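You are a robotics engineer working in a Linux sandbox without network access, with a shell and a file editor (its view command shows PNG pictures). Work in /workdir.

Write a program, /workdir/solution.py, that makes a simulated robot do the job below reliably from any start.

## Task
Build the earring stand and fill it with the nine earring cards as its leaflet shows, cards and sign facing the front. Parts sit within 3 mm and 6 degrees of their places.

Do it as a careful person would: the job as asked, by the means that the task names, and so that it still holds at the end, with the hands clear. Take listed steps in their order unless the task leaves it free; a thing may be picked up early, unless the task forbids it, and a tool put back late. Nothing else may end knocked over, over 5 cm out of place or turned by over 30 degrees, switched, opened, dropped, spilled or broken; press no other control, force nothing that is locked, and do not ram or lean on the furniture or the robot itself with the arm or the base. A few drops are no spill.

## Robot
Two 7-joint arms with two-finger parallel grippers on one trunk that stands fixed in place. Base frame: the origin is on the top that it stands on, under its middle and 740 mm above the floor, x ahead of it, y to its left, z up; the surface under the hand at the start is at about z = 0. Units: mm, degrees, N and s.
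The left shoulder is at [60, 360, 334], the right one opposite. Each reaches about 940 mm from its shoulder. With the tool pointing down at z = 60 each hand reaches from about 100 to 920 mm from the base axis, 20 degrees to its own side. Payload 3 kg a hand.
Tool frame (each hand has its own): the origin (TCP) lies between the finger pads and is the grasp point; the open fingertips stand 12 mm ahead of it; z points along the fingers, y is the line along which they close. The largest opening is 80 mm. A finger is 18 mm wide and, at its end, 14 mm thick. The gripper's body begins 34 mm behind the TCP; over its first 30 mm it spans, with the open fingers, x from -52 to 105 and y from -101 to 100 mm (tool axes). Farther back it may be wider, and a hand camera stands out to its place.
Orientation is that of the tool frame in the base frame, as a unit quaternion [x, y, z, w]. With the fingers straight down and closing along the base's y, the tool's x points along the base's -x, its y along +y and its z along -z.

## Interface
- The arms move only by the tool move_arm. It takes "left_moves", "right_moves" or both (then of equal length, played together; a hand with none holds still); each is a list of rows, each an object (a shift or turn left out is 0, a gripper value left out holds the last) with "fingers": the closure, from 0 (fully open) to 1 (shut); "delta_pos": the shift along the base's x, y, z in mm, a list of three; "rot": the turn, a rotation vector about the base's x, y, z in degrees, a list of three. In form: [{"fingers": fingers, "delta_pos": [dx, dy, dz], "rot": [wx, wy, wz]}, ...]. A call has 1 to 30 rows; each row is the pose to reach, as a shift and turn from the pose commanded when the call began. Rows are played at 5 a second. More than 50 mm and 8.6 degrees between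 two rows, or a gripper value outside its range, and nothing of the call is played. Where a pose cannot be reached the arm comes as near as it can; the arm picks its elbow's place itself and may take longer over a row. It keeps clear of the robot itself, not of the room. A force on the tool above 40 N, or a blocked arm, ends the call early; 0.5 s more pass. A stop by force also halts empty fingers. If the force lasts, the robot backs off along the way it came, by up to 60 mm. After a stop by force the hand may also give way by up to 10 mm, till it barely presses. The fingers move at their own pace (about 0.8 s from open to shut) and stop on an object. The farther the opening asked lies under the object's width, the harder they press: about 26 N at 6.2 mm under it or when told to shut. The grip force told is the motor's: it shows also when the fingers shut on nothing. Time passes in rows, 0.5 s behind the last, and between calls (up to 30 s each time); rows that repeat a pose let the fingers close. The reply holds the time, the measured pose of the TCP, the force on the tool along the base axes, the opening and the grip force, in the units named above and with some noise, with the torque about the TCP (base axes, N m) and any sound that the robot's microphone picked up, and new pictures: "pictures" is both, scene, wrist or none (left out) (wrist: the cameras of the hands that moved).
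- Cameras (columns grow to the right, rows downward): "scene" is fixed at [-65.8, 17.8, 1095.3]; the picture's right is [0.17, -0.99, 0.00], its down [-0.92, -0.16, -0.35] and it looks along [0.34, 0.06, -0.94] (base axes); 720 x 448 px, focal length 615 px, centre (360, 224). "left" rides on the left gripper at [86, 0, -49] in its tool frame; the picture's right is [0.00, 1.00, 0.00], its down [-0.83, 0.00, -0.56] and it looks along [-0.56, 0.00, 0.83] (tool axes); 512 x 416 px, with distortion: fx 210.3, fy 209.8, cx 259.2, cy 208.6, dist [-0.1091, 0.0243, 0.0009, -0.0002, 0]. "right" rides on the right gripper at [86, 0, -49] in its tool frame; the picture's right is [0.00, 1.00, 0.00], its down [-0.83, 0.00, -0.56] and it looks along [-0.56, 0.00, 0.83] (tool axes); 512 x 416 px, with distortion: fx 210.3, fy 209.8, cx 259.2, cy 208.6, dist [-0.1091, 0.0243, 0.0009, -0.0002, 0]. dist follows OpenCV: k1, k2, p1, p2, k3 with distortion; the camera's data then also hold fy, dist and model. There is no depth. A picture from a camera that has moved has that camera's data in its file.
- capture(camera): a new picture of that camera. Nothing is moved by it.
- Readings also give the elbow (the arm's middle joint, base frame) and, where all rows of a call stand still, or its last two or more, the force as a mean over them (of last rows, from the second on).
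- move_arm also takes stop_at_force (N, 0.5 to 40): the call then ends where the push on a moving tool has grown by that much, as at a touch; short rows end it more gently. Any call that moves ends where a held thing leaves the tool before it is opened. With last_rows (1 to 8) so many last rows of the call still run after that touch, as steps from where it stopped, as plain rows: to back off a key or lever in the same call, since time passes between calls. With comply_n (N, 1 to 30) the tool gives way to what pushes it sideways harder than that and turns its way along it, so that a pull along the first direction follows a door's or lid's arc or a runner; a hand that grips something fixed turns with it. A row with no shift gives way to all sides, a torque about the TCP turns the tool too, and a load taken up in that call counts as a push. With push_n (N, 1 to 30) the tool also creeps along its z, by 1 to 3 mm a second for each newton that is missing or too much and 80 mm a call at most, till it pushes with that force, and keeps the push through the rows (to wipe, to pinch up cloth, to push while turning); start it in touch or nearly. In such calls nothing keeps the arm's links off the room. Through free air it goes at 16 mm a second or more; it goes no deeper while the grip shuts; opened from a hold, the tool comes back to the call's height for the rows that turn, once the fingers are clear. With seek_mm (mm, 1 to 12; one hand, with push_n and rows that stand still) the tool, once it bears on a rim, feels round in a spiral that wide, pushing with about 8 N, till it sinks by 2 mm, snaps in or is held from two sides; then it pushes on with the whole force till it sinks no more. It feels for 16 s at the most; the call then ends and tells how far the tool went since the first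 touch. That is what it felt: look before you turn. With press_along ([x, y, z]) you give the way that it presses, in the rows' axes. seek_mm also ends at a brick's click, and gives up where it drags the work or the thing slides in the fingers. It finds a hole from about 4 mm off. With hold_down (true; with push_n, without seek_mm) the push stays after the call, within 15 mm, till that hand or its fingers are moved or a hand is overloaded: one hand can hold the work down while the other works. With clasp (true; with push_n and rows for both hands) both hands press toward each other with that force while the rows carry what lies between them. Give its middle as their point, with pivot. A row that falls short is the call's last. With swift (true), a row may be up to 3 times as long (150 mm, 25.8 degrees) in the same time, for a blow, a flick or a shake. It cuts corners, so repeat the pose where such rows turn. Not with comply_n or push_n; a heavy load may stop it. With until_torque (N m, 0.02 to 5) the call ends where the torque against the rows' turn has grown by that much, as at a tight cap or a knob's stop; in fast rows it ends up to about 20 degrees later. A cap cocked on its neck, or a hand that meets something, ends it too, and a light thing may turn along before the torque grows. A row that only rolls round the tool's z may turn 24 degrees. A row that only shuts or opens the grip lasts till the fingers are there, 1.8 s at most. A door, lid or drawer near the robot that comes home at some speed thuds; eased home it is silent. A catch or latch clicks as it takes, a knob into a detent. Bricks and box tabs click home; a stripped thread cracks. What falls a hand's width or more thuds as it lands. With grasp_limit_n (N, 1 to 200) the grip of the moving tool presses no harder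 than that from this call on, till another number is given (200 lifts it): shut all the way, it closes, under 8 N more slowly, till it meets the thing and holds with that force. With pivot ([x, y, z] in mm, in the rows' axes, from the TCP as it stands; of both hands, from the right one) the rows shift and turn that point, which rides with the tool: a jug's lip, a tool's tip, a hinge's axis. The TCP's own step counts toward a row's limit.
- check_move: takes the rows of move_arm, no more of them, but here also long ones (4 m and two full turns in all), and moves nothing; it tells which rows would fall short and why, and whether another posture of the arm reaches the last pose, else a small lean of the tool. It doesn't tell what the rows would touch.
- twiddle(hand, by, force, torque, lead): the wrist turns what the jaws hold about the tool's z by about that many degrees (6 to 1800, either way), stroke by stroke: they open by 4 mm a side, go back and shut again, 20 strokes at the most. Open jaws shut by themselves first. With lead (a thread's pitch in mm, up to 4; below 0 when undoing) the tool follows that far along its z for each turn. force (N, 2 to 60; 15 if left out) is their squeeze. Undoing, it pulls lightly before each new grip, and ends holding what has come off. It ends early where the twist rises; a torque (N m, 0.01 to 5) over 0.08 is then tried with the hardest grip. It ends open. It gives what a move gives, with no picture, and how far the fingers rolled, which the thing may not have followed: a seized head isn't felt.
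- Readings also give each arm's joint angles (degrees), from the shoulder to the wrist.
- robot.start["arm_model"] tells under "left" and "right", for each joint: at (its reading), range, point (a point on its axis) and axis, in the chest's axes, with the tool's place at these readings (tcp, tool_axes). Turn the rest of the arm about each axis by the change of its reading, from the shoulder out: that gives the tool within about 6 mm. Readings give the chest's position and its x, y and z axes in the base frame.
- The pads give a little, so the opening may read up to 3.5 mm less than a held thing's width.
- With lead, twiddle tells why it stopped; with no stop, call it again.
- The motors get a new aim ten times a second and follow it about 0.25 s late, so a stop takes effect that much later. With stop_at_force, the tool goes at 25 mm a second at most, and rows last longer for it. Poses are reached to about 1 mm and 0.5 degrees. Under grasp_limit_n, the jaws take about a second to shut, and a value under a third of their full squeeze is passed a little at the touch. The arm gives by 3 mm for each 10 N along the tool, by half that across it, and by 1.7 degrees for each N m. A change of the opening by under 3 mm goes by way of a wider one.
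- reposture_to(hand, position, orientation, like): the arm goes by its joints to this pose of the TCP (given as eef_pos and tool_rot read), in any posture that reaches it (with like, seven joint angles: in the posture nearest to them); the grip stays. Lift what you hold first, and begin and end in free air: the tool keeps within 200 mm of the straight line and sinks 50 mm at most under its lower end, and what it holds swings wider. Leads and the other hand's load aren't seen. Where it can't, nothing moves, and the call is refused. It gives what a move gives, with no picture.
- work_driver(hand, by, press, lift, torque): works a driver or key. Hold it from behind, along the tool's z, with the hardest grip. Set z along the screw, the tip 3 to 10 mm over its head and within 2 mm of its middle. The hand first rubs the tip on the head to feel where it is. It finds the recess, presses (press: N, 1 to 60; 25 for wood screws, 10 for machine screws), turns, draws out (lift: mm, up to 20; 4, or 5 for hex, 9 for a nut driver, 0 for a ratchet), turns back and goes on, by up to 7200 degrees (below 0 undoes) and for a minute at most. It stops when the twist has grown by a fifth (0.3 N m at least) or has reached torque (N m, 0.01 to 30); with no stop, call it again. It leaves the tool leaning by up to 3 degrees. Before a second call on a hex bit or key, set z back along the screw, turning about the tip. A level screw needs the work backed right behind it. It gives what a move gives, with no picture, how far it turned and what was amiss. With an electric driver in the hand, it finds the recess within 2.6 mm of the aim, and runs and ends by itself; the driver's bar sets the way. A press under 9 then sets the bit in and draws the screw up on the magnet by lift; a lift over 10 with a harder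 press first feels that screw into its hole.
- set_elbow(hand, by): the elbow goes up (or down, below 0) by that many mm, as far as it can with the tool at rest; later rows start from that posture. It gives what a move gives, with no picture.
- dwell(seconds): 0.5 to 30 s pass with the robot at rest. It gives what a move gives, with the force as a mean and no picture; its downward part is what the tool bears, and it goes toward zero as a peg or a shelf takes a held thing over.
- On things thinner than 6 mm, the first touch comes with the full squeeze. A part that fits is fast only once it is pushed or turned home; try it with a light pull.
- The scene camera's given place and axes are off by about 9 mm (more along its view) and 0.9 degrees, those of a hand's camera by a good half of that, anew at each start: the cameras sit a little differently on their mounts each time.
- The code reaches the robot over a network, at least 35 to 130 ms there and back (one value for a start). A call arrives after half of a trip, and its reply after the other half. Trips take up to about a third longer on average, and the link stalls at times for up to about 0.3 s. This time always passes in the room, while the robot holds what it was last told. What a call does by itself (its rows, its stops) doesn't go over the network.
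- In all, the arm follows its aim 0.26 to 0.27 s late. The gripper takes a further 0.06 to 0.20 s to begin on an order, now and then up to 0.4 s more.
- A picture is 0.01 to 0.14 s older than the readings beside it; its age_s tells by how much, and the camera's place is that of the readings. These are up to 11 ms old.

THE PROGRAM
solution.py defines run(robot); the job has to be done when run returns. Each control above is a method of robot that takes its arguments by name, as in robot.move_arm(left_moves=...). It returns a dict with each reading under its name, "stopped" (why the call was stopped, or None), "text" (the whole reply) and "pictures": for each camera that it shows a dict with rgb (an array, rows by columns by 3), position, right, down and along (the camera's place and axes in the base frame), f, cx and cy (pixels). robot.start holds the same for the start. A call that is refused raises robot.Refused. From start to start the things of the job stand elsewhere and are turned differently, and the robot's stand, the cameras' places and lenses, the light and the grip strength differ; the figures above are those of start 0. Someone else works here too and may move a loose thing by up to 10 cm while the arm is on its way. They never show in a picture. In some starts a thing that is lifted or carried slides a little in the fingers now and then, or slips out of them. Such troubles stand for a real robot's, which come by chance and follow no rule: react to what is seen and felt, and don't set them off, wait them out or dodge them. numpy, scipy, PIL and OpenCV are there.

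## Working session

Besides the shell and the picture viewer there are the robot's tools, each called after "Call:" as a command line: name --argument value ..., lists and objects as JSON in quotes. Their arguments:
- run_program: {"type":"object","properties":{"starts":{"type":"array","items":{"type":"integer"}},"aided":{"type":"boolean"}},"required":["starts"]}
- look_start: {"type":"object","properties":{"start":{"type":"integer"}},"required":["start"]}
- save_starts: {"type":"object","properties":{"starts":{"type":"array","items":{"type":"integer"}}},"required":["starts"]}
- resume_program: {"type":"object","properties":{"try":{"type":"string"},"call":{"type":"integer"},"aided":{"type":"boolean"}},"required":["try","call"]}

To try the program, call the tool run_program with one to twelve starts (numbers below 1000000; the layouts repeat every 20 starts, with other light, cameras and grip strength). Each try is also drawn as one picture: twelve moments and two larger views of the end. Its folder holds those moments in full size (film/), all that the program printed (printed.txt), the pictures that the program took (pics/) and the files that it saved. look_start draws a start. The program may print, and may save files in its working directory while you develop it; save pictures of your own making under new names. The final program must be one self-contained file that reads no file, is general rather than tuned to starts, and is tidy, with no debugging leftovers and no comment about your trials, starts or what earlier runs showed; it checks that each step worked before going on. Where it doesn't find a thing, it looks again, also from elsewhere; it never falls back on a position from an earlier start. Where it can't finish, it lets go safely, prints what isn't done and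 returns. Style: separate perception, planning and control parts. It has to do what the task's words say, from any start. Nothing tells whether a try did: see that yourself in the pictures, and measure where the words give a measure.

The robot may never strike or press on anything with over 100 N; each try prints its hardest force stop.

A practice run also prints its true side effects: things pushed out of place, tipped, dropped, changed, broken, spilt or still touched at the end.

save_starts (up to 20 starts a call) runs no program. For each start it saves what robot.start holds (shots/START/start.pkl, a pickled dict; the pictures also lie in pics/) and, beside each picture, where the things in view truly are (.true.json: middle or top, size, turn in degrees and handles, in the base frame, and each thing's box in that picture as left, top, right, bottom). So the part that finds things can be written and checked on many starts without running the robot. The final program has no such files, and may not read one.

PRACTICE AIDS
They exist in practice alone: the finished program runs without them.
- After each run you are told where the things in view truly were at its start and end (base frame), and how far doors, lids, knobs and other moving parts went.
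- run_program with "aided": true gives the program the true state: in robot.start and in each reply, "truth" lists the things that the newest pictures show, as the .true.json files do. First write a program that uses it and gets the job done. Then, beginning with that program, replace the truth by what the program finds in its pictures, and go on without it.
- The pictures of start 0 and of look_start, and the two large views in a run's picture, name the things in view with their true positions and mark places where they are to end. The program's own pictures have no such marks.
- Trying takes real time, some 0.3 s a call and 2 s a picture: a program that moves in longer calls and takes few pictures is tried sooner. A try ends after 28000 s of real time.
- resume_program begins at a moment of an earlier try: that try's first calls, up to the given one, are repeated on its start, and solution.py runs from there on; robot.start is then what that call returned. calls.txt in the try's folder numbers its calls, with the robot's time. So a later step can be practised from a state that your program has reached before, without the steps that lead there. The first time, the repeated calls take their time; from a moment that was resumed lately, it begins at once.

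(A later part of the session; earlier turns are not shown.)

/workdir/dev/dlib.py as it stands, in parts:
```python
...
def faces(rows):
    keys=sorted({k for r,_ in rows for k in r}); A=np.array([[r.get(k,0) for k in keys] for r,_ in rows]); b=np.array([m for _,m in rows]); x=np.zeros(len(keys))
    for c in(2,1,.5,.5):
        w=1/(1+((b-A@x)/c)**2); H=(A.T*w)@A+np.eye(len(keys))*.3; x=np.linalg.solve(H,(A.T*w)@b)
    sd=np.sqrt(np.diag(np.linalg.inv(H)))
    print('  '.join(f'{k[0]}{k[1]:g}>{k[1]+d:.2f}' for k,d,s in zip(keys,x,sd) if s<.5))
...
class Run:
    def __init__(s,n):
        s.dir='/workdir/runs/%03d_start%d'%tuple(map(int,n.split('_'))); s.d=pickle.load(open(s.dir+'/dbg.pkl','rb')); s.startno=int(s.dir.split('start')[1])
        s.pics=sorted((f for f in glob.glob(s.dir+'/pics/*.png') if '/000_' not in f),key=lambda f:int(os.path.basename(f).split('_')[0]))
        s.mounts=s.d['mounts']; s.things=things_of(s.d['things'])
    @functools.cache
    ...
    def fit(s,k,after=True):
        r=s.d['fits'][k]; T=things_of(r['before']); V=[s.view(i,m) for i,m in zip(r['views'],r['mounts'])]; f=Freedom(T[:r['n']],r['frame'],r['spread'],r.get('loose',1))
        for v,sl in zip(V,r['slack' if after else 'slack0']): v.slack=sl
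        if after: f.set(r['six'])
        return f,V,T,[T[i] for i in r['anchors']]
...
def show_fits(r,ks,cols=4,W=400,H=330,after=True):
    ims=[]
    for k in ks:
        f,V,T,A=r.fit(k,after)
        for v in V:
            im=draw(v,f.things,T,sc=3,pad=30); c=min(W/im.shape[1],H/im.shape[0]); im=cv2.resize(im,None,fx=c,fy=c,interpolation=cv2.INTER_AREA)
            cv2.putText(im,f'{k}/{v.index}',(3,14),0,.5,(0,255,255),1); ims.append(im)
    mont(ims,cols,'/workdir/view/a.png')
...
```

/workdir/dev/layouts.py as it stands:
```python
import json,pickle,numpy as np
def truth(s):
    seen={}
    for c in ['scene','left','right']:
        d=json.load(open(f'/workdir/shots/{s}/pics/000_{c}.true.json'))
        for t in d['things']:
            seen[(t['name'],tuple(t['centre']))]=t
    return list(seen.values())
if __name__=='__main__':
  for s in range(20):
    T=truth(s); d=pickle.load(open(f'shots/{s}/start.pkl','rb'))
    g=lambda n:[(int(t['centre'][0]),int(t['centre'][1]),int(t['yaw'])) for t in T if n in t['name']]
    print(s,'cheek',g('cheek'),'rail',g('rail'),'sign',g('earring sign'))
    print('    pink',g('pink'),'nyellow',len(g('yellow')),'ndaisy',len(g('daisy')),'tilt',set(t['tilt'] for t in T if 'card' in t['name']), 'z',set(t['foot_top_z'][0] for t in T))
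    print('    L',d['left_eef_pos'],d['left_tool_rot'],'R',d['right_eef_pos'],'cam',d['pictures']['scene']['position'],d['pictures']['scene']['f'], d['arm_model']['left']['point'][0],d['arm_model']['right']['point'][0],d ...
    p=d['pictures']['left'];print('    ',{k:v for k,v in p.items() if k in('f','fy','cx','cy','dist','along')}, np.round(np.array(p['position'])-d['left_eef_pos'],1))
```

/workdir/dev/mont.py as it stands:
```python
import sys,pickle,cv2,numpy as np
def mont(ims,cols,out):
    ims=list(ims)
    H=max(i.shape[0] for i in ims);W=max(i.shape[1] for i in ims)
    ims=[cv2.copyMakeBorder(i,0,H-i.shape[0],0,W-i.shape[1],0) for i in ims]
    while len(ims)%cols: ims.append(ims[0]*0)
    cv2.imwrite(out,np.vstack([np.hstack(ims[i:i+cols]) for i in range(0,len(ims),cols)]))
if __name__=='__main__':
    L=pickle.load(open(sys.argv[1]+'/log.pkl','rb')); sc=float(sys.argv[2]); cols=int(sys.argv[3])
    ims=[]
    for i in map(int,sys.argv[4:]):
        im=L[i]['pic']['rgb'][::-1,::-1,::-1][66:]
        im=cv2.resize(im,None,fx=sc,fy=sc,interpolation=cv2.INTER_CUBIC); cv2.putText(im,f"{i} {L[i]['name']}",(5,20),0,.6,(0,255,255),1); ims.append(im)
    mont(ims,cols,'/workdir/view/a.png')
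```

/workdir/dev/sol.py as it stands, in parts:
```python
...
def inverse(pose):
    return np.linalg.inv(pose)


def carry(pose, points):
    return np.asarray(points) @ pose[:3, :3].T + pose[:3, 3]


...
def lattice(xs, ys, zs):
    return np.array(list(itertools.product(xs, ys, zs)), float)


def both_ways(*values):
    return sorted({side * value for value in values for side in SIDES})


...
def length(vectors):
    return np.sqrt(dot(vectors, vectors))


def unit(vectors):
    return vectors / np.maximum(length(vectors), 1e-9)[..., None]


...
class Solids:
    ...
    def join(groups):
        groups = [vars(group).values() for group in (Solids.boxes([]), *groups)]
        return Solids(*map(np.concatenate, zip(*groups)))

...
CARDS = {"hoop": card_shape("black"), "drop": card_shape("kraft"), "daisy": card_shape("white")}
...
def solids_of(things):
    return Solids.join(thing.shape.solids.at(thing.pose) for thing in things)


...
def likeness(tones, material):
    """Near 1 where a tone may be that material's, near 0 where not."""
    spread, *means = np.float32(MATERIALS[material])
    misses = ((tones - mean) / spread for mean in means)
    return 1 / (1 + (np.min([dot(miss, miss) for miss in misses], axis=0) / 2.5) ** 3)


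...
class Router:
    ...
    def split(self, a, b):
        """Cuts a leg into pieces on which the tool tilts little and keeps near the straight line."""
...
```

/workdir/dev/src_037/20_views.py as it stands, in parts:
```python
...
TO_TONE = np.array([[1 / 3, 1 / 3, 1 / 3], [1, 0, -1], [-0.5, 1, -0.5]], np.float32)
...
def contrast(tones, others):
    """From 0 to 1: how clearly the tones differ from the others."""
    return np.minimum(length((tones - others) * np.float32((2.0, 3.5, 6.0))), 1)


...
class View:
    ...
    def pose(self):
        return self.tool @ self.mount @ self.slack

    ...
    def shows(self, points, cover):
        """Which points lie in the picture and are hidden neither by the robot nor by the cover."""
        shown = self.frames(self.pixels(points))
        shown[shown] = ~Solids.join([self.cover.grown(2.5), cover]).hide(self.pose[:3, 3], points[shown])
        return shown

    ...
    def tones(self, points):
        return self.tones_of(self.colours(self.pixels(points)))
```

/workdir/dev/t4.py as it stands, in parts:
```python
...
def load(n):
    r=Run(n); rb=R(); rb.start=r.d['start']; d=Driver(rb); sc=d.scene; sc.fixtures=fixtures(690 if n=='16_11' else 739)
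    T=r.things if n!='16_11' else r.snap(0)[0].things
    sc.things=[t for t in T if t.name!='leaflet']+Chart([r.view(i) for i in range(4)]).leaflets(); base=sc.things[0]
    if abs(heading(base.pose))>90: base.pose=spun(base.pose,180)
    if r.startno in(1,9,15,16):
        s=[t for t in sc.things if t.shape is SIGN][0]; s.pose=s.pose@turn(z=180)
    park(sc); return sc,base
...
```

```bash
cd /workdir; sed -n '1,/== inspect/p' runs/038_start78/dbg.txt | grep -v "meanF" | cut -c1-175 | head -70; grep -n "daisy" runs/038_start78/dbg.txt | tail -8 | cut -c1-150
```

```text
== middle card on the bottom rail call 1 t 1289 snap 0
NOTE drag daisy card [306. 120. 5.] right [-0. -0.26 -0.97] by [-160. 0.] cost 6.0 call 1 t 1289 snap 1
 glide 28 r TOUCH togo [-0.08 -2. -9.34] off [0.08 -0.47 0.13] [0. -0. 0.] F [0.1, -0.6, 0.8] w 0.2
 wiped to [146.4 131.9 18.8] F [0.76 0.59 2.55]
NOTE find_fallen daisy card [146.48 120.46 0.75] call 30 t 1358 snap 2
 fit0 daisy card [0, 1, 2, 3] [3.82 -2.12 18.96 3.98 0.22 -0.35] agree 0.94 doubt 0.76
 fit1 daisy card [0, 1, 2, 3] [0. 0. 0. 0. 0. 0.] agree 0.47 doubt 1.06
 fit2 daisy card [4, 5, 6, 0, 1, 2, 3] [0.41 0.07 -0.07 0.01 0.07 0.02] agree 0.94 doubt 0.51
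 flips daisy card [0, 1, 2, 3] [0. 0. -1.99 -2.03]
NOTE found daisy card [165.4 122.5 5. ] x [-0.01 0.01 1. ] z [1. 0.07 0. ] call 80 t 1430 snap 3
NOTE truly [166.0, 123.0, 3.0] -86.0 90 off 2
NOTE not seated [-142.41 140.84 -49.18 -125.18 -4.57 -125.8 ]
 FETCH daisy card [132.46 120.24 4.82] right grasp [10. 0. 33.] [-1. 0. 0.] w50 r0 cost 4.5 [25. 43. 45. 130. -63. 33. 117.] call 80 t 1430 snap 4
 fit3 daisy card [7] [0.13 0.09 -0. -0. 0. -0.06] agree 0.93 doubt 0.74
 glide 87 r togo [-0.45 -0.72 0.08] off [0.45 0.72 -0.08] [-0.01 -0.06 -0.13] F [-0.1, -0.2, -0.5] w 65.9
 glide 88 r TOUCH togo [-0.02 -0.71 -1.72] off [0.02 0.7 -0. ] [0. 0. -0.] F [0.8, 0.5, 1.0] w 65.9
 grip 48.8 F [0.3, -0.5, 0.5] [-0.01, 0.0, -0.05]
 HANDOVER from right grasp [0. 13. 62.] [0. 0. -1.] w1.5 r0 at [502.71 -14.47 226.15] cost 1.1 1.5 call 90 t 1449 snap 5
 fit4 daisy card [8, 9] [-0.01 0.02 0.31 -0.46 -0.5 0.23] agree 0.90 doubt 0.71
 flips daisy card [8, 9] [0.03 0.2 -0.16 -0.22]
 fit5 daisy card [9, 10, 11] [-0.19 0.03 0.31 0.12 -0.1 0.17] agree 0.88 doubt 0.65
 flips daisy card [9, 10, 11] [0.03 0.2 -0.18 -0.23]
 glide 113 l togo [0.26 0.02 0.14] off [-0.26 -0.02 -0.14] [0.13 -0.03 -0.03] F [0.0, 0.0, -0.1] w 21.7
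 glide 114 l togo [0.28 -0.07 0.32] off [-0.28 0.07 -0.32] [0.15 0.02 0.08] F [0.3, -1.0, 0.7] w 21.7
 grip 1.1 F [0.2, 0.2, 0.1] [-0.04, 0.04, 0.05]
NOTE examine left call 117 t 1490 snap 6
 fit6 daisy card [12, 13] [-0.08 -0.12 0.34 -0.05 0.19 -0.07] agree 0.92 doubt 0.72
 flips daisy card [12, 13] [0.13 0.11 0. 0. ]
 DELIVER left 3 cost 2.4 [68. -2. -7. 154. -15. 25. -15.] call 137 t 1516 snap 7
 glide 152 l togo [0.13 -0.03 0.11] off [-0.13 0.03 -0.11] [0.08 0.11 0.05] F [0.3, 0.2, -0.2] w 1.1
NOTE unlike 161 [-102. 66. 76. 169. 86. -14. -130.] [-101. 61. 76. 171. 79. -9. -121.]
 fit7 base [14, 15] [-0.96 0.14 -0. -0. -0. -0. ] agree 0.82 doubt 0.49
 fit8 rail [14, 15] [-0.21 0.01 -0.58 -0.11 0.28 -0.15] agree 0.86 doubt 0.60
 fit9 daisy card [14, 15] [0.65 -0.27 0.29 0.42 0.26 -0.03] agree 0.92 doubt 0.83
 flips daisy card [14, 15] [0.03 0.09 0. 0. ]
 glide 168 l togo [0.29 -0.09 0.04] off [-0.29 0.09 -0.04] [-0.04 -0.03 0.07] F [0.1, -0.7, -0.8] w 1.1
 glide 169 l togo [0.01 0.31 -0.11] off [-0.01 -0.31 0.11] [-0.04 -0.03 0.07] F [0.6, -0.3, -0.3] w 1.1
 glide 170 l togo [-0.19 -0.69 0.09] off [0.19 0.69 -0.09] [0.12 -0.03 0.08] F [0.3, 1.2, 0.8] w 1.1
 glide 171 l togo [-0.1 0.24 -0.03] off [0.1 -0.24 0.03] [0.12 -0.01 0.02] F [0.6, 0.0, -0.3] w 1.1
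 glide 172 l TOUCH togo [0.42 0.34 -2.88] off [-0.06 -0.03 -0.01] [0. 0. -0.] F [0.1, 0.0, 0.8] w 1.1
 glide 173 l TOUCH togo [-0.14 -0.57 -2.39] off [0.14 0.57 0. ] [0. 0. -0.] F [0.6, 0.7, 0.7] w 1.1
 LOWER True h 1.3
 fit10 daisy card [16, 17] [-0.58 0.81 -0.11 -0.7 -0.24 -0.34] agree 0.92 doubt 0.86
 holds [-0.16 0.81 -0.16 -0.68 -4.74 -0.37]
== inspect call 180 t 1577 snap 8
57: fit17 daisy card [18, 19] [-0.58 0.46 0.81 -0. -1.12 0.1 ] agree 0.90 doubt 0.94
61: fit19 daisy card [18, 19] [-0.93 0. 1.19 0.08 -0.45 -0.26] agree 0.94 doubt 1.06
103: fit33 daisy card [30, 31] [-0.6 0.05 1.15 0.12 -1.35 -0.73] agree 0.93 doubt 0.91
107: fit35 daisy card [30, 31] [-0.44 0.57 0.98 -0.36 -1.5 -0.17] agree 0.92 doubt 0.91
111: fit37 daisy card [30, 31] [-0.84 -0.15 1.12 0.11 -0.53 -0.1 ] agree 0.94 doubt 1.09
151: fit53 daisy card [39, 40] [-0.59 0.12 1.08 0.11 -1.44 -0.65] agree 0.93 doubt 0.90
155: fit55 daisy card [39, 40] [-0.49 0.57 0.93 -0.47 -1.47 -0.11] agree 0.91 doubt 0.90
159: fit57 daisy card [39, 40] [-0.82 -0.07 1.08 0.01 -0.49 -0.1 ] agree 0.94 doubt 1.06
```

```bash
cd /workdir; sed -n '/^def marking_evidence/,$p' dev/src/21_fit.py; grep -n "def settle_flip" -r dev/src
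```

```text
def marking_evidence(thing, pose, views, things):
    """Above 0 if the pictures show the thing's markings where that pose has them, below 0 if they show none there."""
    cover, evidence = solids_of(other for other in things if other is not thing), 0.0
    for marking, view in itertools.product(thing.shape.markings, views):
        points, plain = carry(pose, marking.points), carry(pose, marking.plain)
        ray = view.pose[:3, 3] - points.mean(0)
        weight = (dot(unit(ray), pose[:3, :3] @ marking.normal) - 0.2) * 200 / length(ray) / len(points)
        marked, plain = (view.tones(group[view.shows(group, cover)]) for group in (points, plain))
        if weight > 0 and len(plain):
            own = np.average(plain, axis=0, weights=likeness(plain, thing.shape.material) + 1e-3)
            evidence += weight * np.sum(contrast(marked, own) - 0.45)
    return evidence


def settle_flip(thing, views, things, margin=0.0, upright=False):
    """Flips the thing if its markings speak for that by more than the margin. Returns how clear the case is."""
    poses = [thing.pose] + [thing.pose @ flip for flip in thing.shape.flips if flip[2, 2] > 0.5 or not upright]
    evidence = [marking_evidence(thing, pose, views, things) + margin * (pose is thing.pose) for pose in poses]
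    thing.pose = poses[np.argmax(evidence)]
    return np.diff(sorted([-np.inf, *evidence]))[-1]


FOUND, CERTAIN = 0.55, 0.82


def locate(freedom, views, things, anchors=(), widenings=(1, 1, 1)):
    """Finds the free things near where they are thought to be, and returns the agreement. Each attempt searches
    in the spread times a widening, or not at all if that is 0. Things that aren't found stay where they were."""
    spread, slacks, results = freedom.spread, [view.slack for view in views], []
    for attempt, widening in enumerate(widenings):
        freedom.spread = spread * np.maximum(widening * freedom.loose, 1)
        if widening:
            search(freedom, views, things, np.random.default_rng(attempt))
        refine([freedom], views, things, anchors)
        agreed = agreement(freedom.things, views, things)
        results.append((agreed - 0.03 * np.log2(1 + widening), agreed, freedom.six, freedom.covariance,
                        [view.slack for view in views]))
        freedom.set(np.zeros(6))
        for view, slack in zip(views, slacks):
            view.slack = slack
        if agreed > CERTAIN:
            break
    _, agreed, six, freedom.covariance, slacks = max(results, key=lambda result: result[0])
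    freedom.spread = spread
    if agreed > FOUND:
        freedom.set(six)
        for view, slack in zip(views, slacks):
            view.slack = slack
    return agreed
dev/src/21_fit.py:187:def settle_flip(thing, views, things, margin=0.0, upright=False):
```

```bash
cd /workdir; dev/py - <<'E'
from dlib import *
r=Run('38_78'); show_fits(r,[4,6,10,17],cols=4,W=330,H=300)
E
```

```text
(no output)
```

View /workdir/view/a.png

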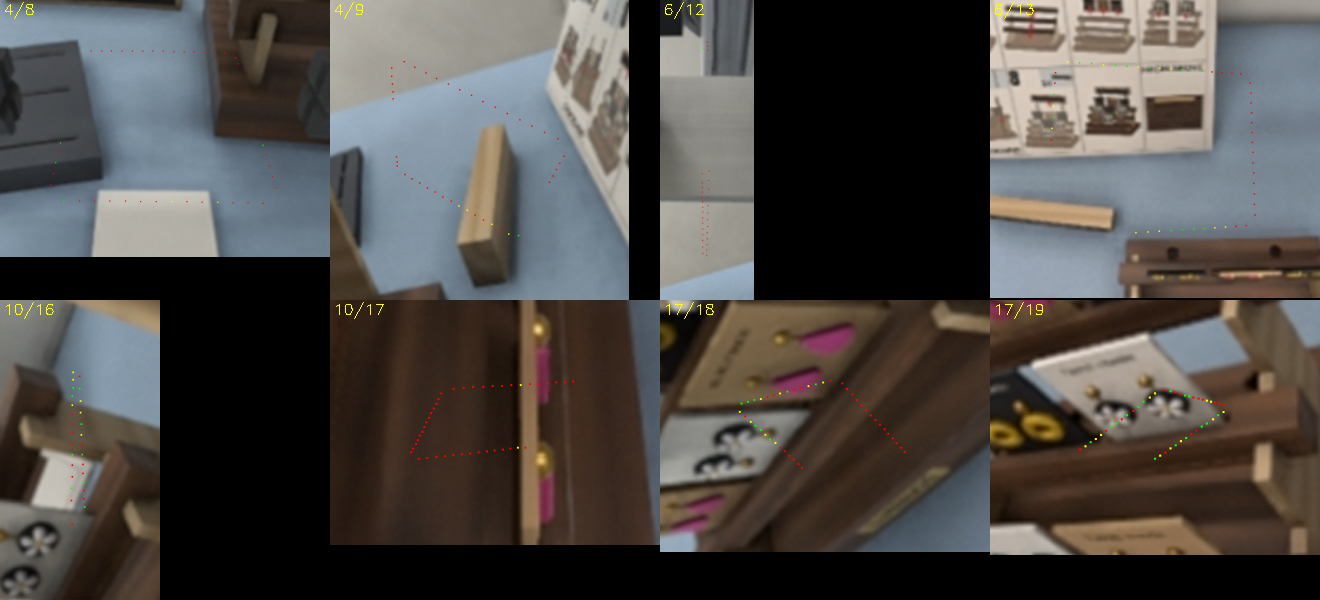

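```bash
cd /workdir; ls runs/038_start78/pics | grep png | head -3;  ls runs/038_start78/pics | grep -c png; sed -i "s|^        s.mounts=s.d\['mounts'\]; s.things|        s.pics=s.pics[-len(s.d['views']):]; s.mounts=s.d['mounts']; s.things|" dev/dlib.py; dev/py - <<'E'
from dlib import *
r=Run('38_78'); print(len(r.d['views'])); show_fits(r,[4,6,10,17],cols=4,W=330,H=300)
E
```

```text
1002_left.png
1004_right.png
1028_left.png
42
41
```

View /workdir/view/a.png

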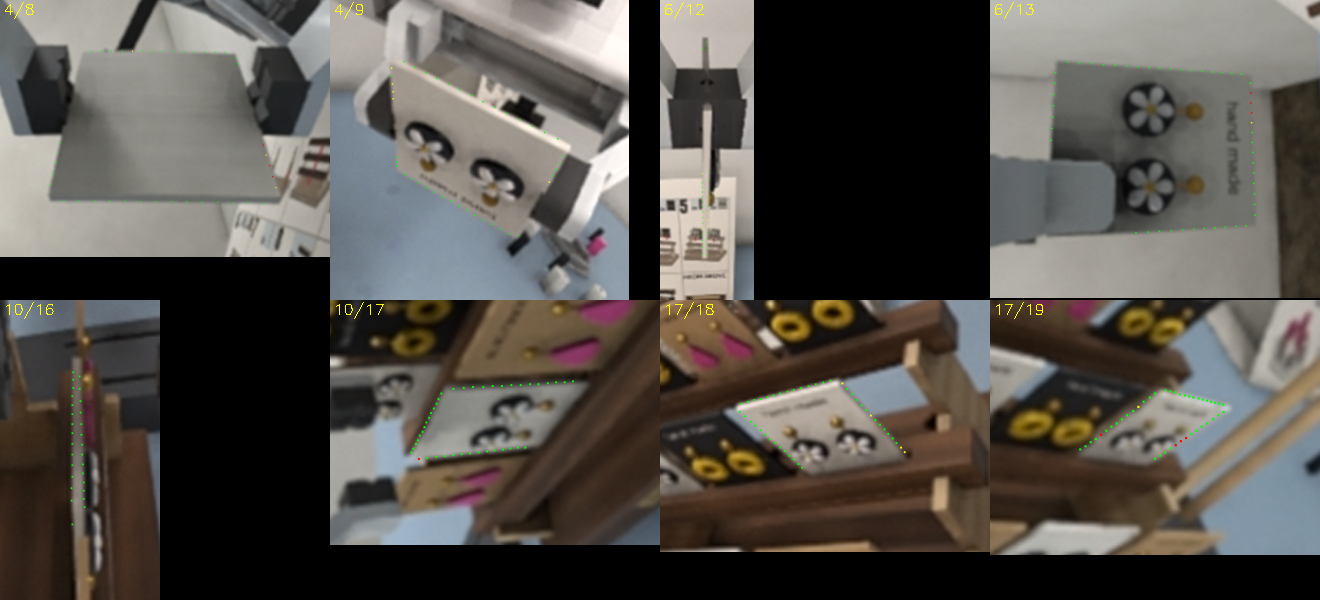

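```bash
cd /workdir; sed -n '1,94p' dev/src/20_views.py | sed -n '/^def contrast/,/^$/p;/def tones/,/^$/p;/def shows/,/^$/p;/^def likeness/,/^$/p'; cat > dev/t29.py <<'E'
# collect rectified card faces
from dlib import *
rng=np.random.default_rng(0); D=[]
ys=np.arange(-24,24.1,1); zs=np.arange(1,65.1,1)
for d in ['37_70','37_71','37_72','37_73','37_74','37_75','37_76','37_77','37_79','32_60','32_63','32_64','32_66','32_67','32_69']:
    r=Run(d); K=[k for k,f in enumerate(r.d['fits']) if f['n']==1 and f['before'][0][1] in CARDS and f['agreed']>.75]
    for k in rng.choice(K,30,replace=False):
        f,V,T,A=r.fit(k); t=f.things[0]; cover=solids_of(o for o in T if o is not t)
        for v in V:
            ray=carry(inverse(t.pose),v.pose[:3,3])-t.shape.middle; c=-unit(ray)[0]
            if abs(c)<.22: continue
            e=dict(run=d,fit=int(k),view=v.index,kind=t.name.split()[0],cos=c,dist=length(ray))
            for x in (1,2,3):
                P=carry(t.pose,lattice([-x*np.sign(c)],ys,zs)); e['vis']=v.shows(P,cover).reshape(49,65); e[x]=v.tones(P).reshape(49,65,3).astype('f2')
            D.append(e)
pickle.dump(D,open('/tmp/faces.pkl','wb')); print(len(D))
E
dev/py dev/t29.py; dev/py - <<'E'
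from dlib import *
D=pickle.load(open('/tmp/faces.pkl','rb')); ims=[]
for x in (2,3):
  for kind in CARDS:
    S=np.zeros((49,65));N=S+1e-9
    for e in D:
        if e['kind']!=kind or e['cos']<.4: continue
        t=e[x].astype(float); v=e['vis']; pl=t[v]
        if len(pl)<500: continue
        own=np.median(pl,0); S+=contrast(t,own)*v; N+=v
    M=S/N
    for im in (M,.5+(M-M[:,::-1])/2): ims.append(cv2.resize(cv2.applyColorMap((im.T[::-1]*255).astype('u1'),cv2.COLORMAP_JET),None,fx=4,fy=4,interpolation=0))
    if x==2: print(kind); [print('%2d'%z,''.join('%d'%min(9,(M[24+y,z-1]+M[24-y,z-1])*5) for y in range(25))) for z in range(60,14,-2)]
mont(ims,6,'/workdir/view/a.png')
E
```

```text
def likeness(tones, material):
    """Near 1 where a tone may be that material's, near 0 where not."""
    spread, *means = np.float32(MATERIALS[material])
    misses = ((tones - mean) / spread for mean in means)
    return 1 / (1 + (np.min([dot(miss, miss) for miss in misses], axis=0) / 2.5) ** 3)

def contrast(tones, others):
    """From 0 to 1: how clearly the tones differ from the others."""
    return np.minimum(length((tones - others) * np.float32((2.0, 3.5, 6.0))), 1)

    def shows(self, points, cover):
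        """Which points lie in the picture and are hidden neither by the robot nor by the cover."""
        shown = self.frames(self.pixels(points))
        shown[shown] = ~Solids.join([self.cover.grown(2.5), cover]).hide(self.pose[:3, 3], points[shown])
        return shown

    def tones_of(self, colours):
        return (np.log(colours + 10) - self.table_colour) @ TO_TONE.T

    def tones(self, points):
        return self.tones_of(self.colours(self.pixels(points)))
671
hoop
60 9999999999999999999999999
58 9999999999999999999999999
56 9999999999999999999999999
54 9999999999999999999999999
52 9999999887777788899999999
50 9999987666556666688999999
48 9999887667999986678899999
46 9999876589999998568899899
44 9888865699999999657888899
42 8877766999999999866778899
40 7777789999999999997777789
38 7788999999999999999888788
36 8899999999999999999999888
34 9999999999999999999999988
32 9999999999999999999999988
30 9999999999999999999999999
28 9999999999999999999999999
26 9999999999999999999999999
24 9999999999999999999999999
22 9999999999999999999999999
20 9999999999999999999999988
18 8899999999999999999999988
16 9999999999999999999999888
drop
60 2223333333333333222233455
58 2222222222222222222233455
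56 2222222222222222222233455
54 2222222222222222222233455
52 2222222333333332222223445
50 2222222344555543322223445
48 2222222457888875422223345
46 2222222479999997422222345
44 2222222358999995322222345
42 2221112235788753211122345
40 1111112345788754221112345
38 1111123579999997431112345
36 1111235899999999853212345
34 1112358999999999985322335
32 1123589999999999998532345
30 2235899999999999999853345
28 2346999999999999999964345
26 3357999999999999999975445
24 3457899999999999999875445
22 3456789999999999998765445
20 4445678899999999887655444
18 4445566778888887766554444
16 4444555566666666555554445
daisy
60 1111111111121122233333333
58 1111111111111111233333333
56 3322222222222222333333333
54 3333333333333333333333333
52 3333333333333333333333333
50 3333333333333333333333333
48 3333222234566543322333333
46 3332222347999974322233333
44 2222222259999995222223333
42 2222211237999974222222223
40 1111111224799742211222223
38 1111112457899875321112223
36 0011347899999999864221123
34 1124689998776789998532123
32 1236888877755677788853223
30 2247765555555554456663223
28 2246665433333333456663223
26 2235666543333333456642123
24 1123576554333334566531123
22 2222345554433344554221224
20 2222222344433333322222234
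18 2223333333333333322222235
16 3333344444444433333333346
```

```bash
cd /workdir; cat > dev/t30.py <<'E'
from dlib import *
D=pickle.load(open('/tmp/faces.pkl','rb'))
def ev(e,pts,plain,up,x=2,th=.45):
    def get(P,x):
        P=np.round(P).astype(int); i,j=P[:,0]+24,(P[:,1] if up else 66-P[:,1])-1
        return e[x][i,j].astype(float)[e['vis'][i,j]]
    m,p=get(pts,x),get(plain,1)
    if not len(p): return 0.
    own=np.average(p,axis=0,weights=likeness(p,CARDS[e['kind']].material)+1e-3)
    return np.sum(contrast(m,own)-th)/len(pts)
L=lambda ys,zs:lattice([0],both_ways(*ys),zs)[:,1:]
PL=L((6,20),(13,53))
sets=dict(old=(L((7,9.5,13.5,16),(22,24,26)),PL),
 flank=(L((5,6,17,18),(24,26,28)),PL),
 flank2=(L((6,7,16,17),(23,25)),PL),
 stud=(L((10,11,12,13),(44,45,46)),PL),
 both=(np.r_[L((5,6,17,18),(24,26)),L((11,12),(44,45,46,47))],PL),
 both2=(np.r_[L((5,6,17,18),(24,26)),L((11,12),(45,46))],PL),
 both3=(np.r_[L((5,6,17,18),(24,26)),L((11,12),(45,46))],L((2,21),(15,46,51))),
 both4=(np.r_[L((5,6,17,18),(24,26)),L((11,12),(45,46))],L((3,20),(44,49))),
)
for n,(p,pl) in sets.items():
  for x in (2,3):
    row=[]
    for kind in CARDS:
        E=np.array([(ev(e,p,pl,1,x),ev(e,p,pl,0,x)) for e in D if e['kind']==kind and e['cos']>.35 and e['vis'][:,18:48].mean()>.8]); d=E[:,0]-E[:,1]
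        row.append('%s n%d up %.2f/%.2f d %.2f/%.2f'%(kind,len(d),np.median(E[:,0]),E[:,0].min(),np.median(d),d.min()))
    print(n,x,' | '.join(row))
print(sum(e['cos']<0 for e in D))
E
dev/py dev/t30.py
```

```text
old 2 hoop n211 up 0.55/0.55 d 0.00/0.00 | drop n118 up 0.55/0.50 d 0.46/0.21 | daisy n152 up 0.02/-0.27 d -0.07/-0.30
old 3 hoop n211 up 0.55/0.55 d 0.00/0.00 | drop n118 up 0.55/0.51 d 0.43/0.22 | daisy n152 up -0.05/-0.29 d -0.13/-0.31
flank 2 hoop n211 up 0.55/0.55 d 0.04/0.00 | drop n118 up 0.55/0.48 d 0.71/0.45 | daisy n152 up 0.19/-0.13 d 0.37/0.09
flank 3 hoop n211 up 0.55/0.55 d 0.07/0.00 | drop n118 up 0.55/0.52 d 0.61/0.26 | daisy n152 up 0.17/-0.12 d 0.26/0.06
flank2 2 hoop n211 up 0.55/0.55 d 0.02/0.00 | drop n118 up 0.55/0.47 d 0.70/0.38 | daisy n152 up 0.17/-0.21 d 0.33/-0.01
flank2 3 hoop n211 up 0.55/0.55 d 0.04/0.00 | drop n118 up 0.55/0.51 d 0.64/0.38 | daisy n152 up 0.14/-0.19 d 0.29/0.01
stud 2 hoop n211 up 0.55/0.25 d 0.00/-0.30 | drop n118 up 0.54/0.16 d -0.01/-0.39 | daisy n152 up 0.54/0.09 d 0.61/0.06
stud 3 hoop n211 up 0.55/0.25 d 0.00/-0.30 | drop n118 up 0.50/0.16 d -0.05/-0.39 | daisy n152 up 0.54/0.16 d 0.60/0.12
both 2 hoop n211 up 0.55/0.38 d 0.03/0.00 | drop n118 up 0.53/0.34 d 0.34/0.06 | daisy n152 up 0.34/0.08 d 0.50/0.18
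both 3 hoop n211 up 0.55/0.38 d 0.04/-0.01 | drop n118 up 0.53/0.34 d 0.31/0.07 | daisy n152 up 0.34/0.12 d 0.49/0.26
both2 2 hoop n211 up 0.55/0.46 d 0.04/0.00 | drop n118 up 0.54/0.41 d 0.47/0.21 | daisy n152 up 0.30/0.01 d 0.47/0.20
both2 3 hoop n211 up 0.55/0.46 d 0.07/0.00 | drop n118 up 0.54/0.41 d 0.43/0.16 | daisy n152 up 0.28/0.10 d 0.44/0.23
both3 2 hoop n211 up 0.55/0.46 d 0.05/0.00 | drop n118 up 0.53/0.41 d 0.48/0.20 | daisy n152 up 0.29/0.12 d 0.49/0.26
both3 3 hoop n211 up 0.55/0.46 d 0.07/0.00 | drop n118 up 0.54/0.41 d 0.44/0.17 | daisy n152 up 0.31/0.16 d 0.48/0.28
both4 2 hoop n211 up 0.55/0.46 d 0.04/0.00 | drop n118 up 0.53/0.41 d 0.34/0.11 | daisy n152 up 0.33/0.19 d 0.44/0.13
both4 3 hoop n211 up 0.55/0.46 d 0.06/0.00 | drop n118 up 0.54/0.41 d 0.31/0.11 | daisy n152 up 0.36/0.16 d 0.51/0.26
17
```

```bash
cd /workdir; sed -n '1,22p' dev/src/20_views.py; dev/py - <<'E'
from dlib import *
D=pickle.load(open('/tmp/faces.pkl','rb')); ims=[]; rng=np.random.default_rng(0)
rgb=lambda t:np.clip(np.exp(t@np.linalg.inv(TO_TONE.T)+np.log([130,155,185]))-10,0,255)
for kind in CARDS:
    E=[e for e in D if e['kind']==kind and e['cos']>.4 and e['vis'][:,18:48].mean()>.8]
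    M=sum(rgb(e[2].astype(float))*e['vis'][...,None] for e in E)/(1e-6+sum(e['vis'][...,None] for e in E))
    for im in [M]+[rgb(e[2].astype(float)) for e in rng.choice(E,5)]:
        im=cv2.resize(im.transpose(1,0,2)[::-1,:,::-1].astype('u1'),None,fx=4,fy=4,interpolation=0)
        for z in range(10,66,10): im[(65-z)*4+2,::8]=(0,255,0)
        ims.append(im)
mont(ims,6,'/workdir/view/a.png')
E
```

```text
# ======================================================================================================
# Perception
# ======================================================================================================

GIVEN_MOUNT = shift(86, 0, -49.3) @ turn(z=90) @ turn(x=-34.23)

# A tone is a colour told against the table's, in logarithms: lightness, warmth and greenness.
# Each material has a spread, and its tones from full light to deep shade.
TO_TONE = np.array([[1 / 3, 1 / 3, 1 / 3], [1, 0, -1], [-0.5, 1, -0.5]], np.float32)
MATERIALS = {
    "table": ((0.22, 0.06, 0.03), (-0.05, 0.01, 0.0), (-0.45, 0.03, 0.0)),
    "walnut": ((0.30, 0.11, 0.028), (-0.65, 0.61, -0.036), (-1.20, 0.74, -0.03), (-1.35, 0.52, -0.035)),
    "birch": ((0.30, 0.11, 0.028), (-0.10, 0.64, 0.04), (-0.58, 0.58, 0.032), (-0.95, 0.73, 0.03)),
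    "grey": ((0.30, 0.07, 0.035), (-0.72, 0.19, -0.015), (-1.28, 0.19, -0.02)),
    "black": ((0.30, 0.10, 0.045), (-1.12, 0.23, -0.02), (-1.50, 0.23, -0.02), (-1.90, 0.28, -0.02)),
    "kraft": ((0.30, 0.13, 0.032), (-0.45, 0.71, 0.04), (-1.05, 0.73, 0.035)),
    "white": ((0.30, 0.08, 0.03), (0.05, 0.28, 0.0), (-0.52, 0.29, 0.0), (-0.70, 0.41, 0.0)),
}


def likeness(tones, material):
    """Near 1 where a tone may be that material's, near 0 where not."""
```

View /workdir/view/a.png

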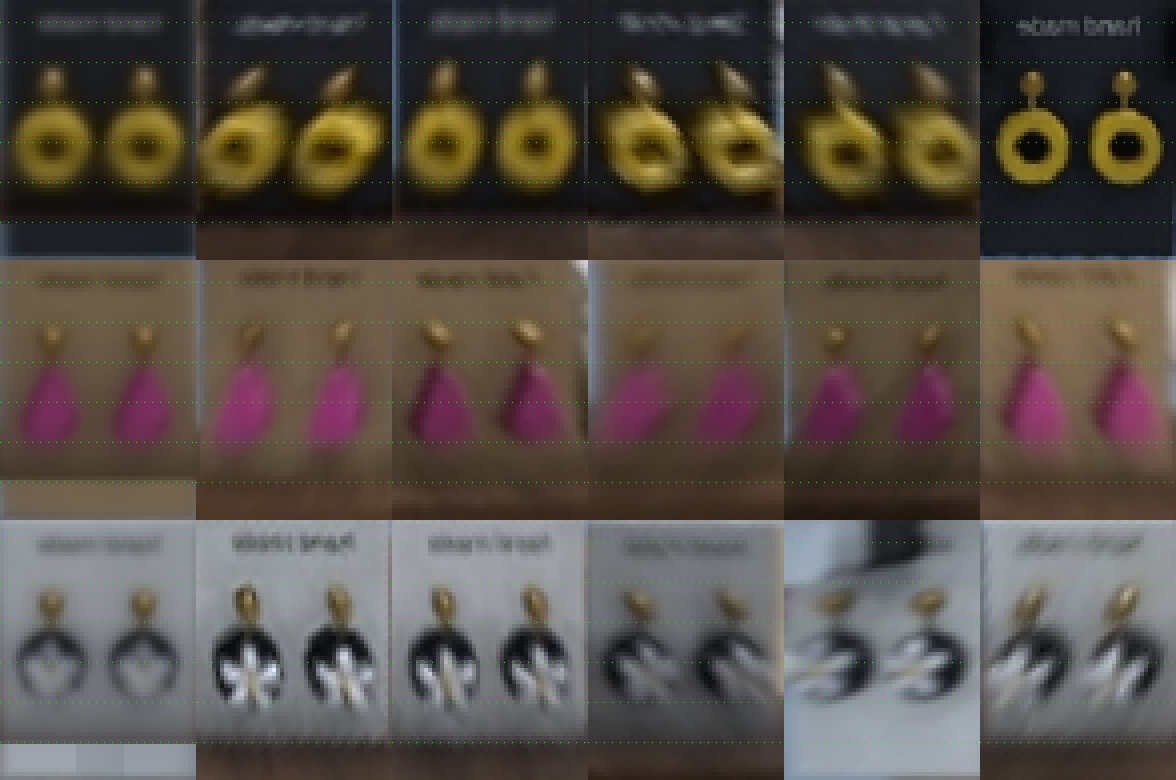

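```bash
cd /workdir; cat > dev/t30.py <<'E'
from dlib import *
D=pickle.load(open('/tmp/faces.pkl','rb'))
def diff(e,pts,plain,up,x):
    def get(P,x):
        P=np.round(P).astype(int); i,j=P[:,0]+24,(P[:,1] if up else 66-P[:,1])-1
        return e[x][i,j].astype(float)[e['vis'][i,j]]
    m,p=get(pts,x),get(plain,1)
    if not len(p): return np.zeros((0,3))
    return m-np.average(p,axis=0,weights=likeness(p,CARDS[e['kind']].material)+1e-3)
L=lambda ys,zs:lattice([0],both_ways(*ys),zs)[:,1:]
PL=L((6,20),(13,53))
sets=dict(flank=L((5,6,17,18),(24,26,28)),flank2=L((6,7,16,17),(23,25)),flank3=L((6,7,16,17),(24,26)),stud=L((11,12),(44,45,46)))
for kind,names in dict(hoop=('flank2','flank3'),drop=('flank2','flank3'),daisy=('stud',)).items():
  for n in names:
   for x in (2,3):
    X=[(diff(e,sets[n],PL,1,x),diff(e,sets[n],PL,0,x)) for e in D if e['kind']==kind and e['cos']>.35 and e['vis'][:,18:48].mean()>.8]
    mu=np.concatenate([a for a,b in X]).mean(0); row=[]
    for g in (1,.5,.2,0):
        f=(lambda d:contrast(d*g,0)) if g else (lambda d:np.clip(d@mu/(mu@mu),0,1))
        E=np.array([[np.sum(f(d)-.45)/len(sets[n]) for d in p] for p in X]); d=E[:,0]-E[:,1]
        row.append('g%g up %.2f/%.2f d %.2f/%.2f'%(g,np.median(E[:,0]),E[:,0].min(),np.median(d),d.min()))
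    print(kind,n,x,mu,' | '.join(row))
E
dev/py dev/t30.py
```

```text
hoop flank2 2 [0.79 1.14 0.4 ] g1 up 0.55/0.55 d 0.02/0.00 | g0.5 up 0.55/0.55 d 0.15/0.00 | g0.2 up 0.50/0.36 d 0.51/0.22 | g0 up 0.52/0.33 d 0.62/0.24
hoop flank2 3 [0.79 1.07 0.36] g1 up 0.55/0.55 d 0.04/0.00 | g0.5 up 0.55/0.55 d 0.16/0.00 | g0.2 up 0.46/0.30 d 0.35/0.06 | g0 up 0.51/0.31 d 0.52/0.15
hoop flank3 2 [0.78 1.23 0.43] g1 up 0.55/0.55 d 0.00/0.00 | g0.5 up 0.55/0.55 d 0.07/0.00 | g0.2 up 0.53/0.41 d 0.41/0.17 | g0 up 0.52/0.33 d 0.53/0.21
hoop flank3 3 [0.84 1.13 0.39] g1 up 0.55/0.55 d 0.02/0.00 | g0.5 up 0.55/0.55 d 0.09/0.00 | g0.2 up 0.50/0.34 d 0.29/0.01 | g0 up 0.51/0.32 d 0.44/0.12
drop flank2 2 [-0.08 -0.08 -0.54] g1 up 0.55/0.47 d 0.70/0.38 | g0.5 up 0.54/0.38 d 0.83/0.58 | g0.2 up 0.19/0.07 d 0.58/0.39 | g0 up 0.46/0.30 d 0.88/0.63
drop flank2 3 [-0.06 -0.08 -0.5 ] g1 up 0.55/0.51 d 0.64/0.38 | g0.5 up 0.53/0.43 d 0.80/0.58 | g0.2 up 0.13/-0.02 d 0.51/0.30 | g0 up 0.44/0.27 d 0.83/0.53
drop flank3 2 [-0.08 -0.08 -0.57] g1 up 0.55/0.53 d 0.70/0.39 | g0.5 up 0.55/0.48 d 0.84/0.66 | g0.2 up 0.23/0.06 d 0.61/0.46 | g0 up 0.48/0.30 d 0.89/0.72
drop flank3 3 [-0.05 -0.09 -0.54] g1 up 0.55/0.55 d 0.58/0.33 | g0.5 up 0.55/0.50 d 0.79/0.57 | g0.2 up 0.19/0.05 d 0.55/0.34 | g0 up 0.46/0.31 d 0.83/0.54
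daisy stud 2 [-0.21  0.43  0.09] g1 up 0.55/0.12 d 0.64/0.04 | g0.5 up 0.31/-0.17 d 0.56/0.04 | g0.2 up -0.13/-0.34 d 0.25/0.02 | g0 up 0.38/-0.13 d 0.70/0.14
daisy stud 3 [-0.31  0.45  0.1 ] g1 up 0.55/0.19 d 0.65/0.07 | g0.5 up 0.36/-0.13 d 0.62/0.15 | g0.2 up -0.09/-0.32 d 0.28/0.06 | g0 up 0.41/-0.14 d 0.69/0.16
```

```bash
cd /workdir; grep -n "settle_flip\|\.flips\|near_flips" dev/src/*.py | cut -c1-190; sed -n '/^def find(/,$p' dev/src/22_find.py
```

```text
dev/src/10_shapes.py:63:    def __init__(self, material, boxes, hollows=(), edges=(), markings=(), flips=(), near_flips=(), trim=()):
dev/src/10_shapes.py:71:        self.flips, self.near_flips = ([turn_about(self.middle, *flip) for flip in kind] for kind in (flips, near_flips))
dev/src/10_shapes.py:96:    return Shape(material, [(-0.75, 0.75, -25, 25, 0, 66)], markings=[front], flips=HALF_TURNS, near_flips=[(90, 0, 0)],
dev/src/10_shapes.py:112:              near_flips=[(-127.3, 0, 127.3)])
dev/src/10_shapes.py:124:             flips=HALF_TURNS, near_flips=[(0, 90, 0)], trim=[(-11.1, -11, -74, 74, 3, 33)])
dev/src/21_fit.py:187:def settle_flip(thing, views, things, margin=0.0, upright=False):
dev/src/21_fit.py:189:    poses = [thing.pose] + [thing.pose @ flip for flip in thing.shape.flips if flip[2, 2] > 0.5 or not upright]
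dev/src/22_find.py:164:    settle_flip(base, agreeing, [])
dev/src/22_find.py:228:    for flip in (shift(), *part.shape.near_flips):
dev/src/22_find.py:242:        twins = (other @ flip for other in tried for flip in (shift(), *shape.flips))
dev/src/50_survey.py:120:                    settle_flip(part, near + views, things, margin=0.1)
dev/src/50_survey.py:139:            if settle_flip(sign, views, self.scene.things, margin=0.02, upright=True) > 0.2:
dev/src/51_build.py:44:        settle_flip(part, views, self.scene.things, margin=0.35)
def find(build, spots, views, things, yaws=(0,), most=6):
    """Builds a group of things at each spot in turn. Returns the first that the pictures bear out, or []."""
    for spot in itertools.islice(spots, most):
        results = []
        for yaw in yaws:
            frame = shift(*spot[:2, 3]) @ turn(z=heading(spot))
            group = build(spun(spot, yaw))
            near = best_views(views, carry(group[0].pose, group[0].shape.inner))
            if near:
                results.append((locate(Freedom(group, frame, on_table(8, 5)), near, things + group, widenings=(1, 1)), group))
        agreed, group = max(results, key=lambda result: result[0], default=(0, []))
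        if agreed > CERTAIN or agreed > FOUND and not overlaps(group[0], things):
            return group
    return []


def calibrate(base, views, mounts):
    """Finds how the cameras sit on the hands, and where the base is, from views of the base."""
    agreeing = []
    for view in best_views(views, carry(base.pose, BASE.inner), len(views)):
        seen = replace(base)
        freedom = Freedom([seen], seen.pose, (9, 9, 7, 0.4, 0.4, 1.5))
        if locate(freedom, [view], []) > 0.6 and freedom.doubt() < 6:
            view.slack = view.slack @ inverse(view.pose) @ base.pose @ inverse(seen.pose) @ view.pose
            agreeing.append(view)
        else:
            view.slack = shift()
    refine([Freedom([base], base.pose, on_table(20, 5))], agreeing, [], mounts=mounts)
    settle_flip(base, agreeing, [])


def traces(chart, material, things, fixed):
    """A function that rates rows of points: how well all the chart's views show the material there, rather than
    what lies behind, and how near the chart's middle they are. A view in which a point is hidden has no say."""
    backdrops = [("table", Solids.boxes([])), (None, fixed)]
    for thing in things:
        shape = thing.shape
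        backdrops += [(None if shape is LEAFLET else shape.material, shape.solids.at(thing.pose).grown(1)),
                      (None, Solids.join([shape.trim, shape.hollows]).at(thing.pose).grown(1.2))]
    cells, layers = chart.grid.reshape(-1, 3) + 0.1 * Z, []
    for view in chart.views:
        eye, tones = view.pose[:3, 3], view.tones(chart.grid).reshape(-1, 3)
        shares = np.array([solids.free_shares(eye, cells) for _, solids in backdrops])
        likenesses = {other: likeness(tones, other) for other in MATERIALS}
        usual = np.choose(shares.argmin(0), [likenesses.get(other, 1.0) for other, _ in backdrops])
        say = view.shows(cells, Solids.boxes([])) * (likenesses[material] * (1 - 0.75 * usual) - 0.2)
        layers.append((eye, np.float32(np.c_[say, eye[2] * (1 - shares.min(0))]).reshape(*chart.grid.shape[:2], 2)))

    def seen_from(eye, layer, points):
        shadows = eye + (points - eye) * eye[2] / np.maximum(eye[2] - points[..., 2:], 1)
        seen = cv2.remap(layer, np.float32((shadows - cells[0])[..., 1::-1] / chart.CELL), None, cv2.INTER_LINEAR)
        return seen[..., 0] * (points[..., 2] > seen[..., 1] - 2)

    def rating(points):
        astray = length(points - cells.mean(0)) / length(cells[0] - cells.mean(0))
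        return np.mean([seen_from(eye, layer, points) for eye, layer in layers], axis=0) - 0.6 * astray ** 2

    return rating


def likely_poses(part, chart, things, fixed, climbers=60, trials=50):
    """Yields poses at which a part may have come to rest, the likeliest first. They are drawn at random round
    the points with the most traces, most of them with one face down, and bettered in ever smaller steps."""
    shape, rating, random = part.shape, traces(chart, part.shape.material, things, fixed), np.random.default_rng(0)
    skin = shape.edges.point - shape.edges.normals.sum(1) * np.minimum(shape.size / 2, 2.5)
    probes = np.r_[random.choice(skin, 30), shape.inner[:18]] - shape.middle
    middles = random.choice(chart.grid.reshape(-1, 3), (300, 300)) + random.exponential(40, (300, 300, 1)) * Z
    middles = random.choice(middles.reshape(-1, 3)[np.argsort(-rating(middles).ravel())[:100]], (climbers, trials))
    turns = (Rotation.from_rotvec(random.uniform(0, 7, (climbers * trials, 1)) * Z)
             * Rotation.create_group("O")[random.integers(24, size=climbers * trials)])
    for step in np.geomspace(24, 1.5, 20):
        points = probes @ turns.as_matrix().transpose(0, 2, 1) + middles.reshape(-1, 1, 3)
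        score = rating(points).mean(1).reshape(climbers, trials)
        best = (np.arange(climbers) * trials + score.argmax(1))[np.argsort(-score.max(1))]
        noise = random.normal(0, step, (climbers, trials, 6)) * np.linspace(0, 1.3, trials)[:, None]
        middles = middles.reshape(-1, 1, 3)[best] + noise[..., :3] / 2
        turns = Rotation.from_rotvec(noise[..., 3:].reshape(-1, 3), degrees=True) * turns[np.repeat(best, trials)]
    for middle, rotation in zip(middles[:, 0], turns[::trials].as_matrix()):
        yield pose_of(middle, rotation) @ shift(*-shape.middle)


def anyhow(part):
    """The freedom of a fallen part: it is least well known along its length, and in its turn about that."""
    size = part.shape.size
    turns = 250 / (size.sum() - size)
    return Freedom([part], part.pose @ shift(*part.shape.middle), np.r_[2 + size / 15, 1 + turns])


def fits_near(part, pose, views, things):
    """Yields (agreement, pose) for the good fits of the part near that pose and near its look-alikes.
    Only a part that stands on edge may reach into another thing, which then has a slot there."""
    part.pose = pose
    for flip in (shift(), *part.shape.near_flips):
        part.pose = part.pose @ flip
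        agreed = locate(anyhow(part), views, things, widenings=(0, 1, 2))
        if agreed < FOUND:
            return
        on_edge = abs(part.pose[2, part.shape.size.argmin()]) < 0.3
        if part.corners[:, 2].min() > -4 and (on_edge or not overlaps(part, things)):
            yield agreed, part.pose


def best_fits(part, poses, views, things, most=5):
    """Fits the part at each of the poses that differ. Returns the poses of the good fits, the best first."""
    fits, tried, before, shape = [], [], part.pose, part.shape
    for pose in poses:
        twins = (other @ flip for other in tried for flip in (shift(), *shape.flips))
        if all(length(carry(pose - twin, shape.corners)).max() > 15 for twin in twins):
            tried.append(pose)
            fits = sorted([*fits, *fits_near(part, pose, views, things)], key=lambda fit: -fit[0])
            if len(tried) == most or fits and fits[0][0] > 0.85:
                break
    part.pose = before
    return [pose for _, pose in fits]
```

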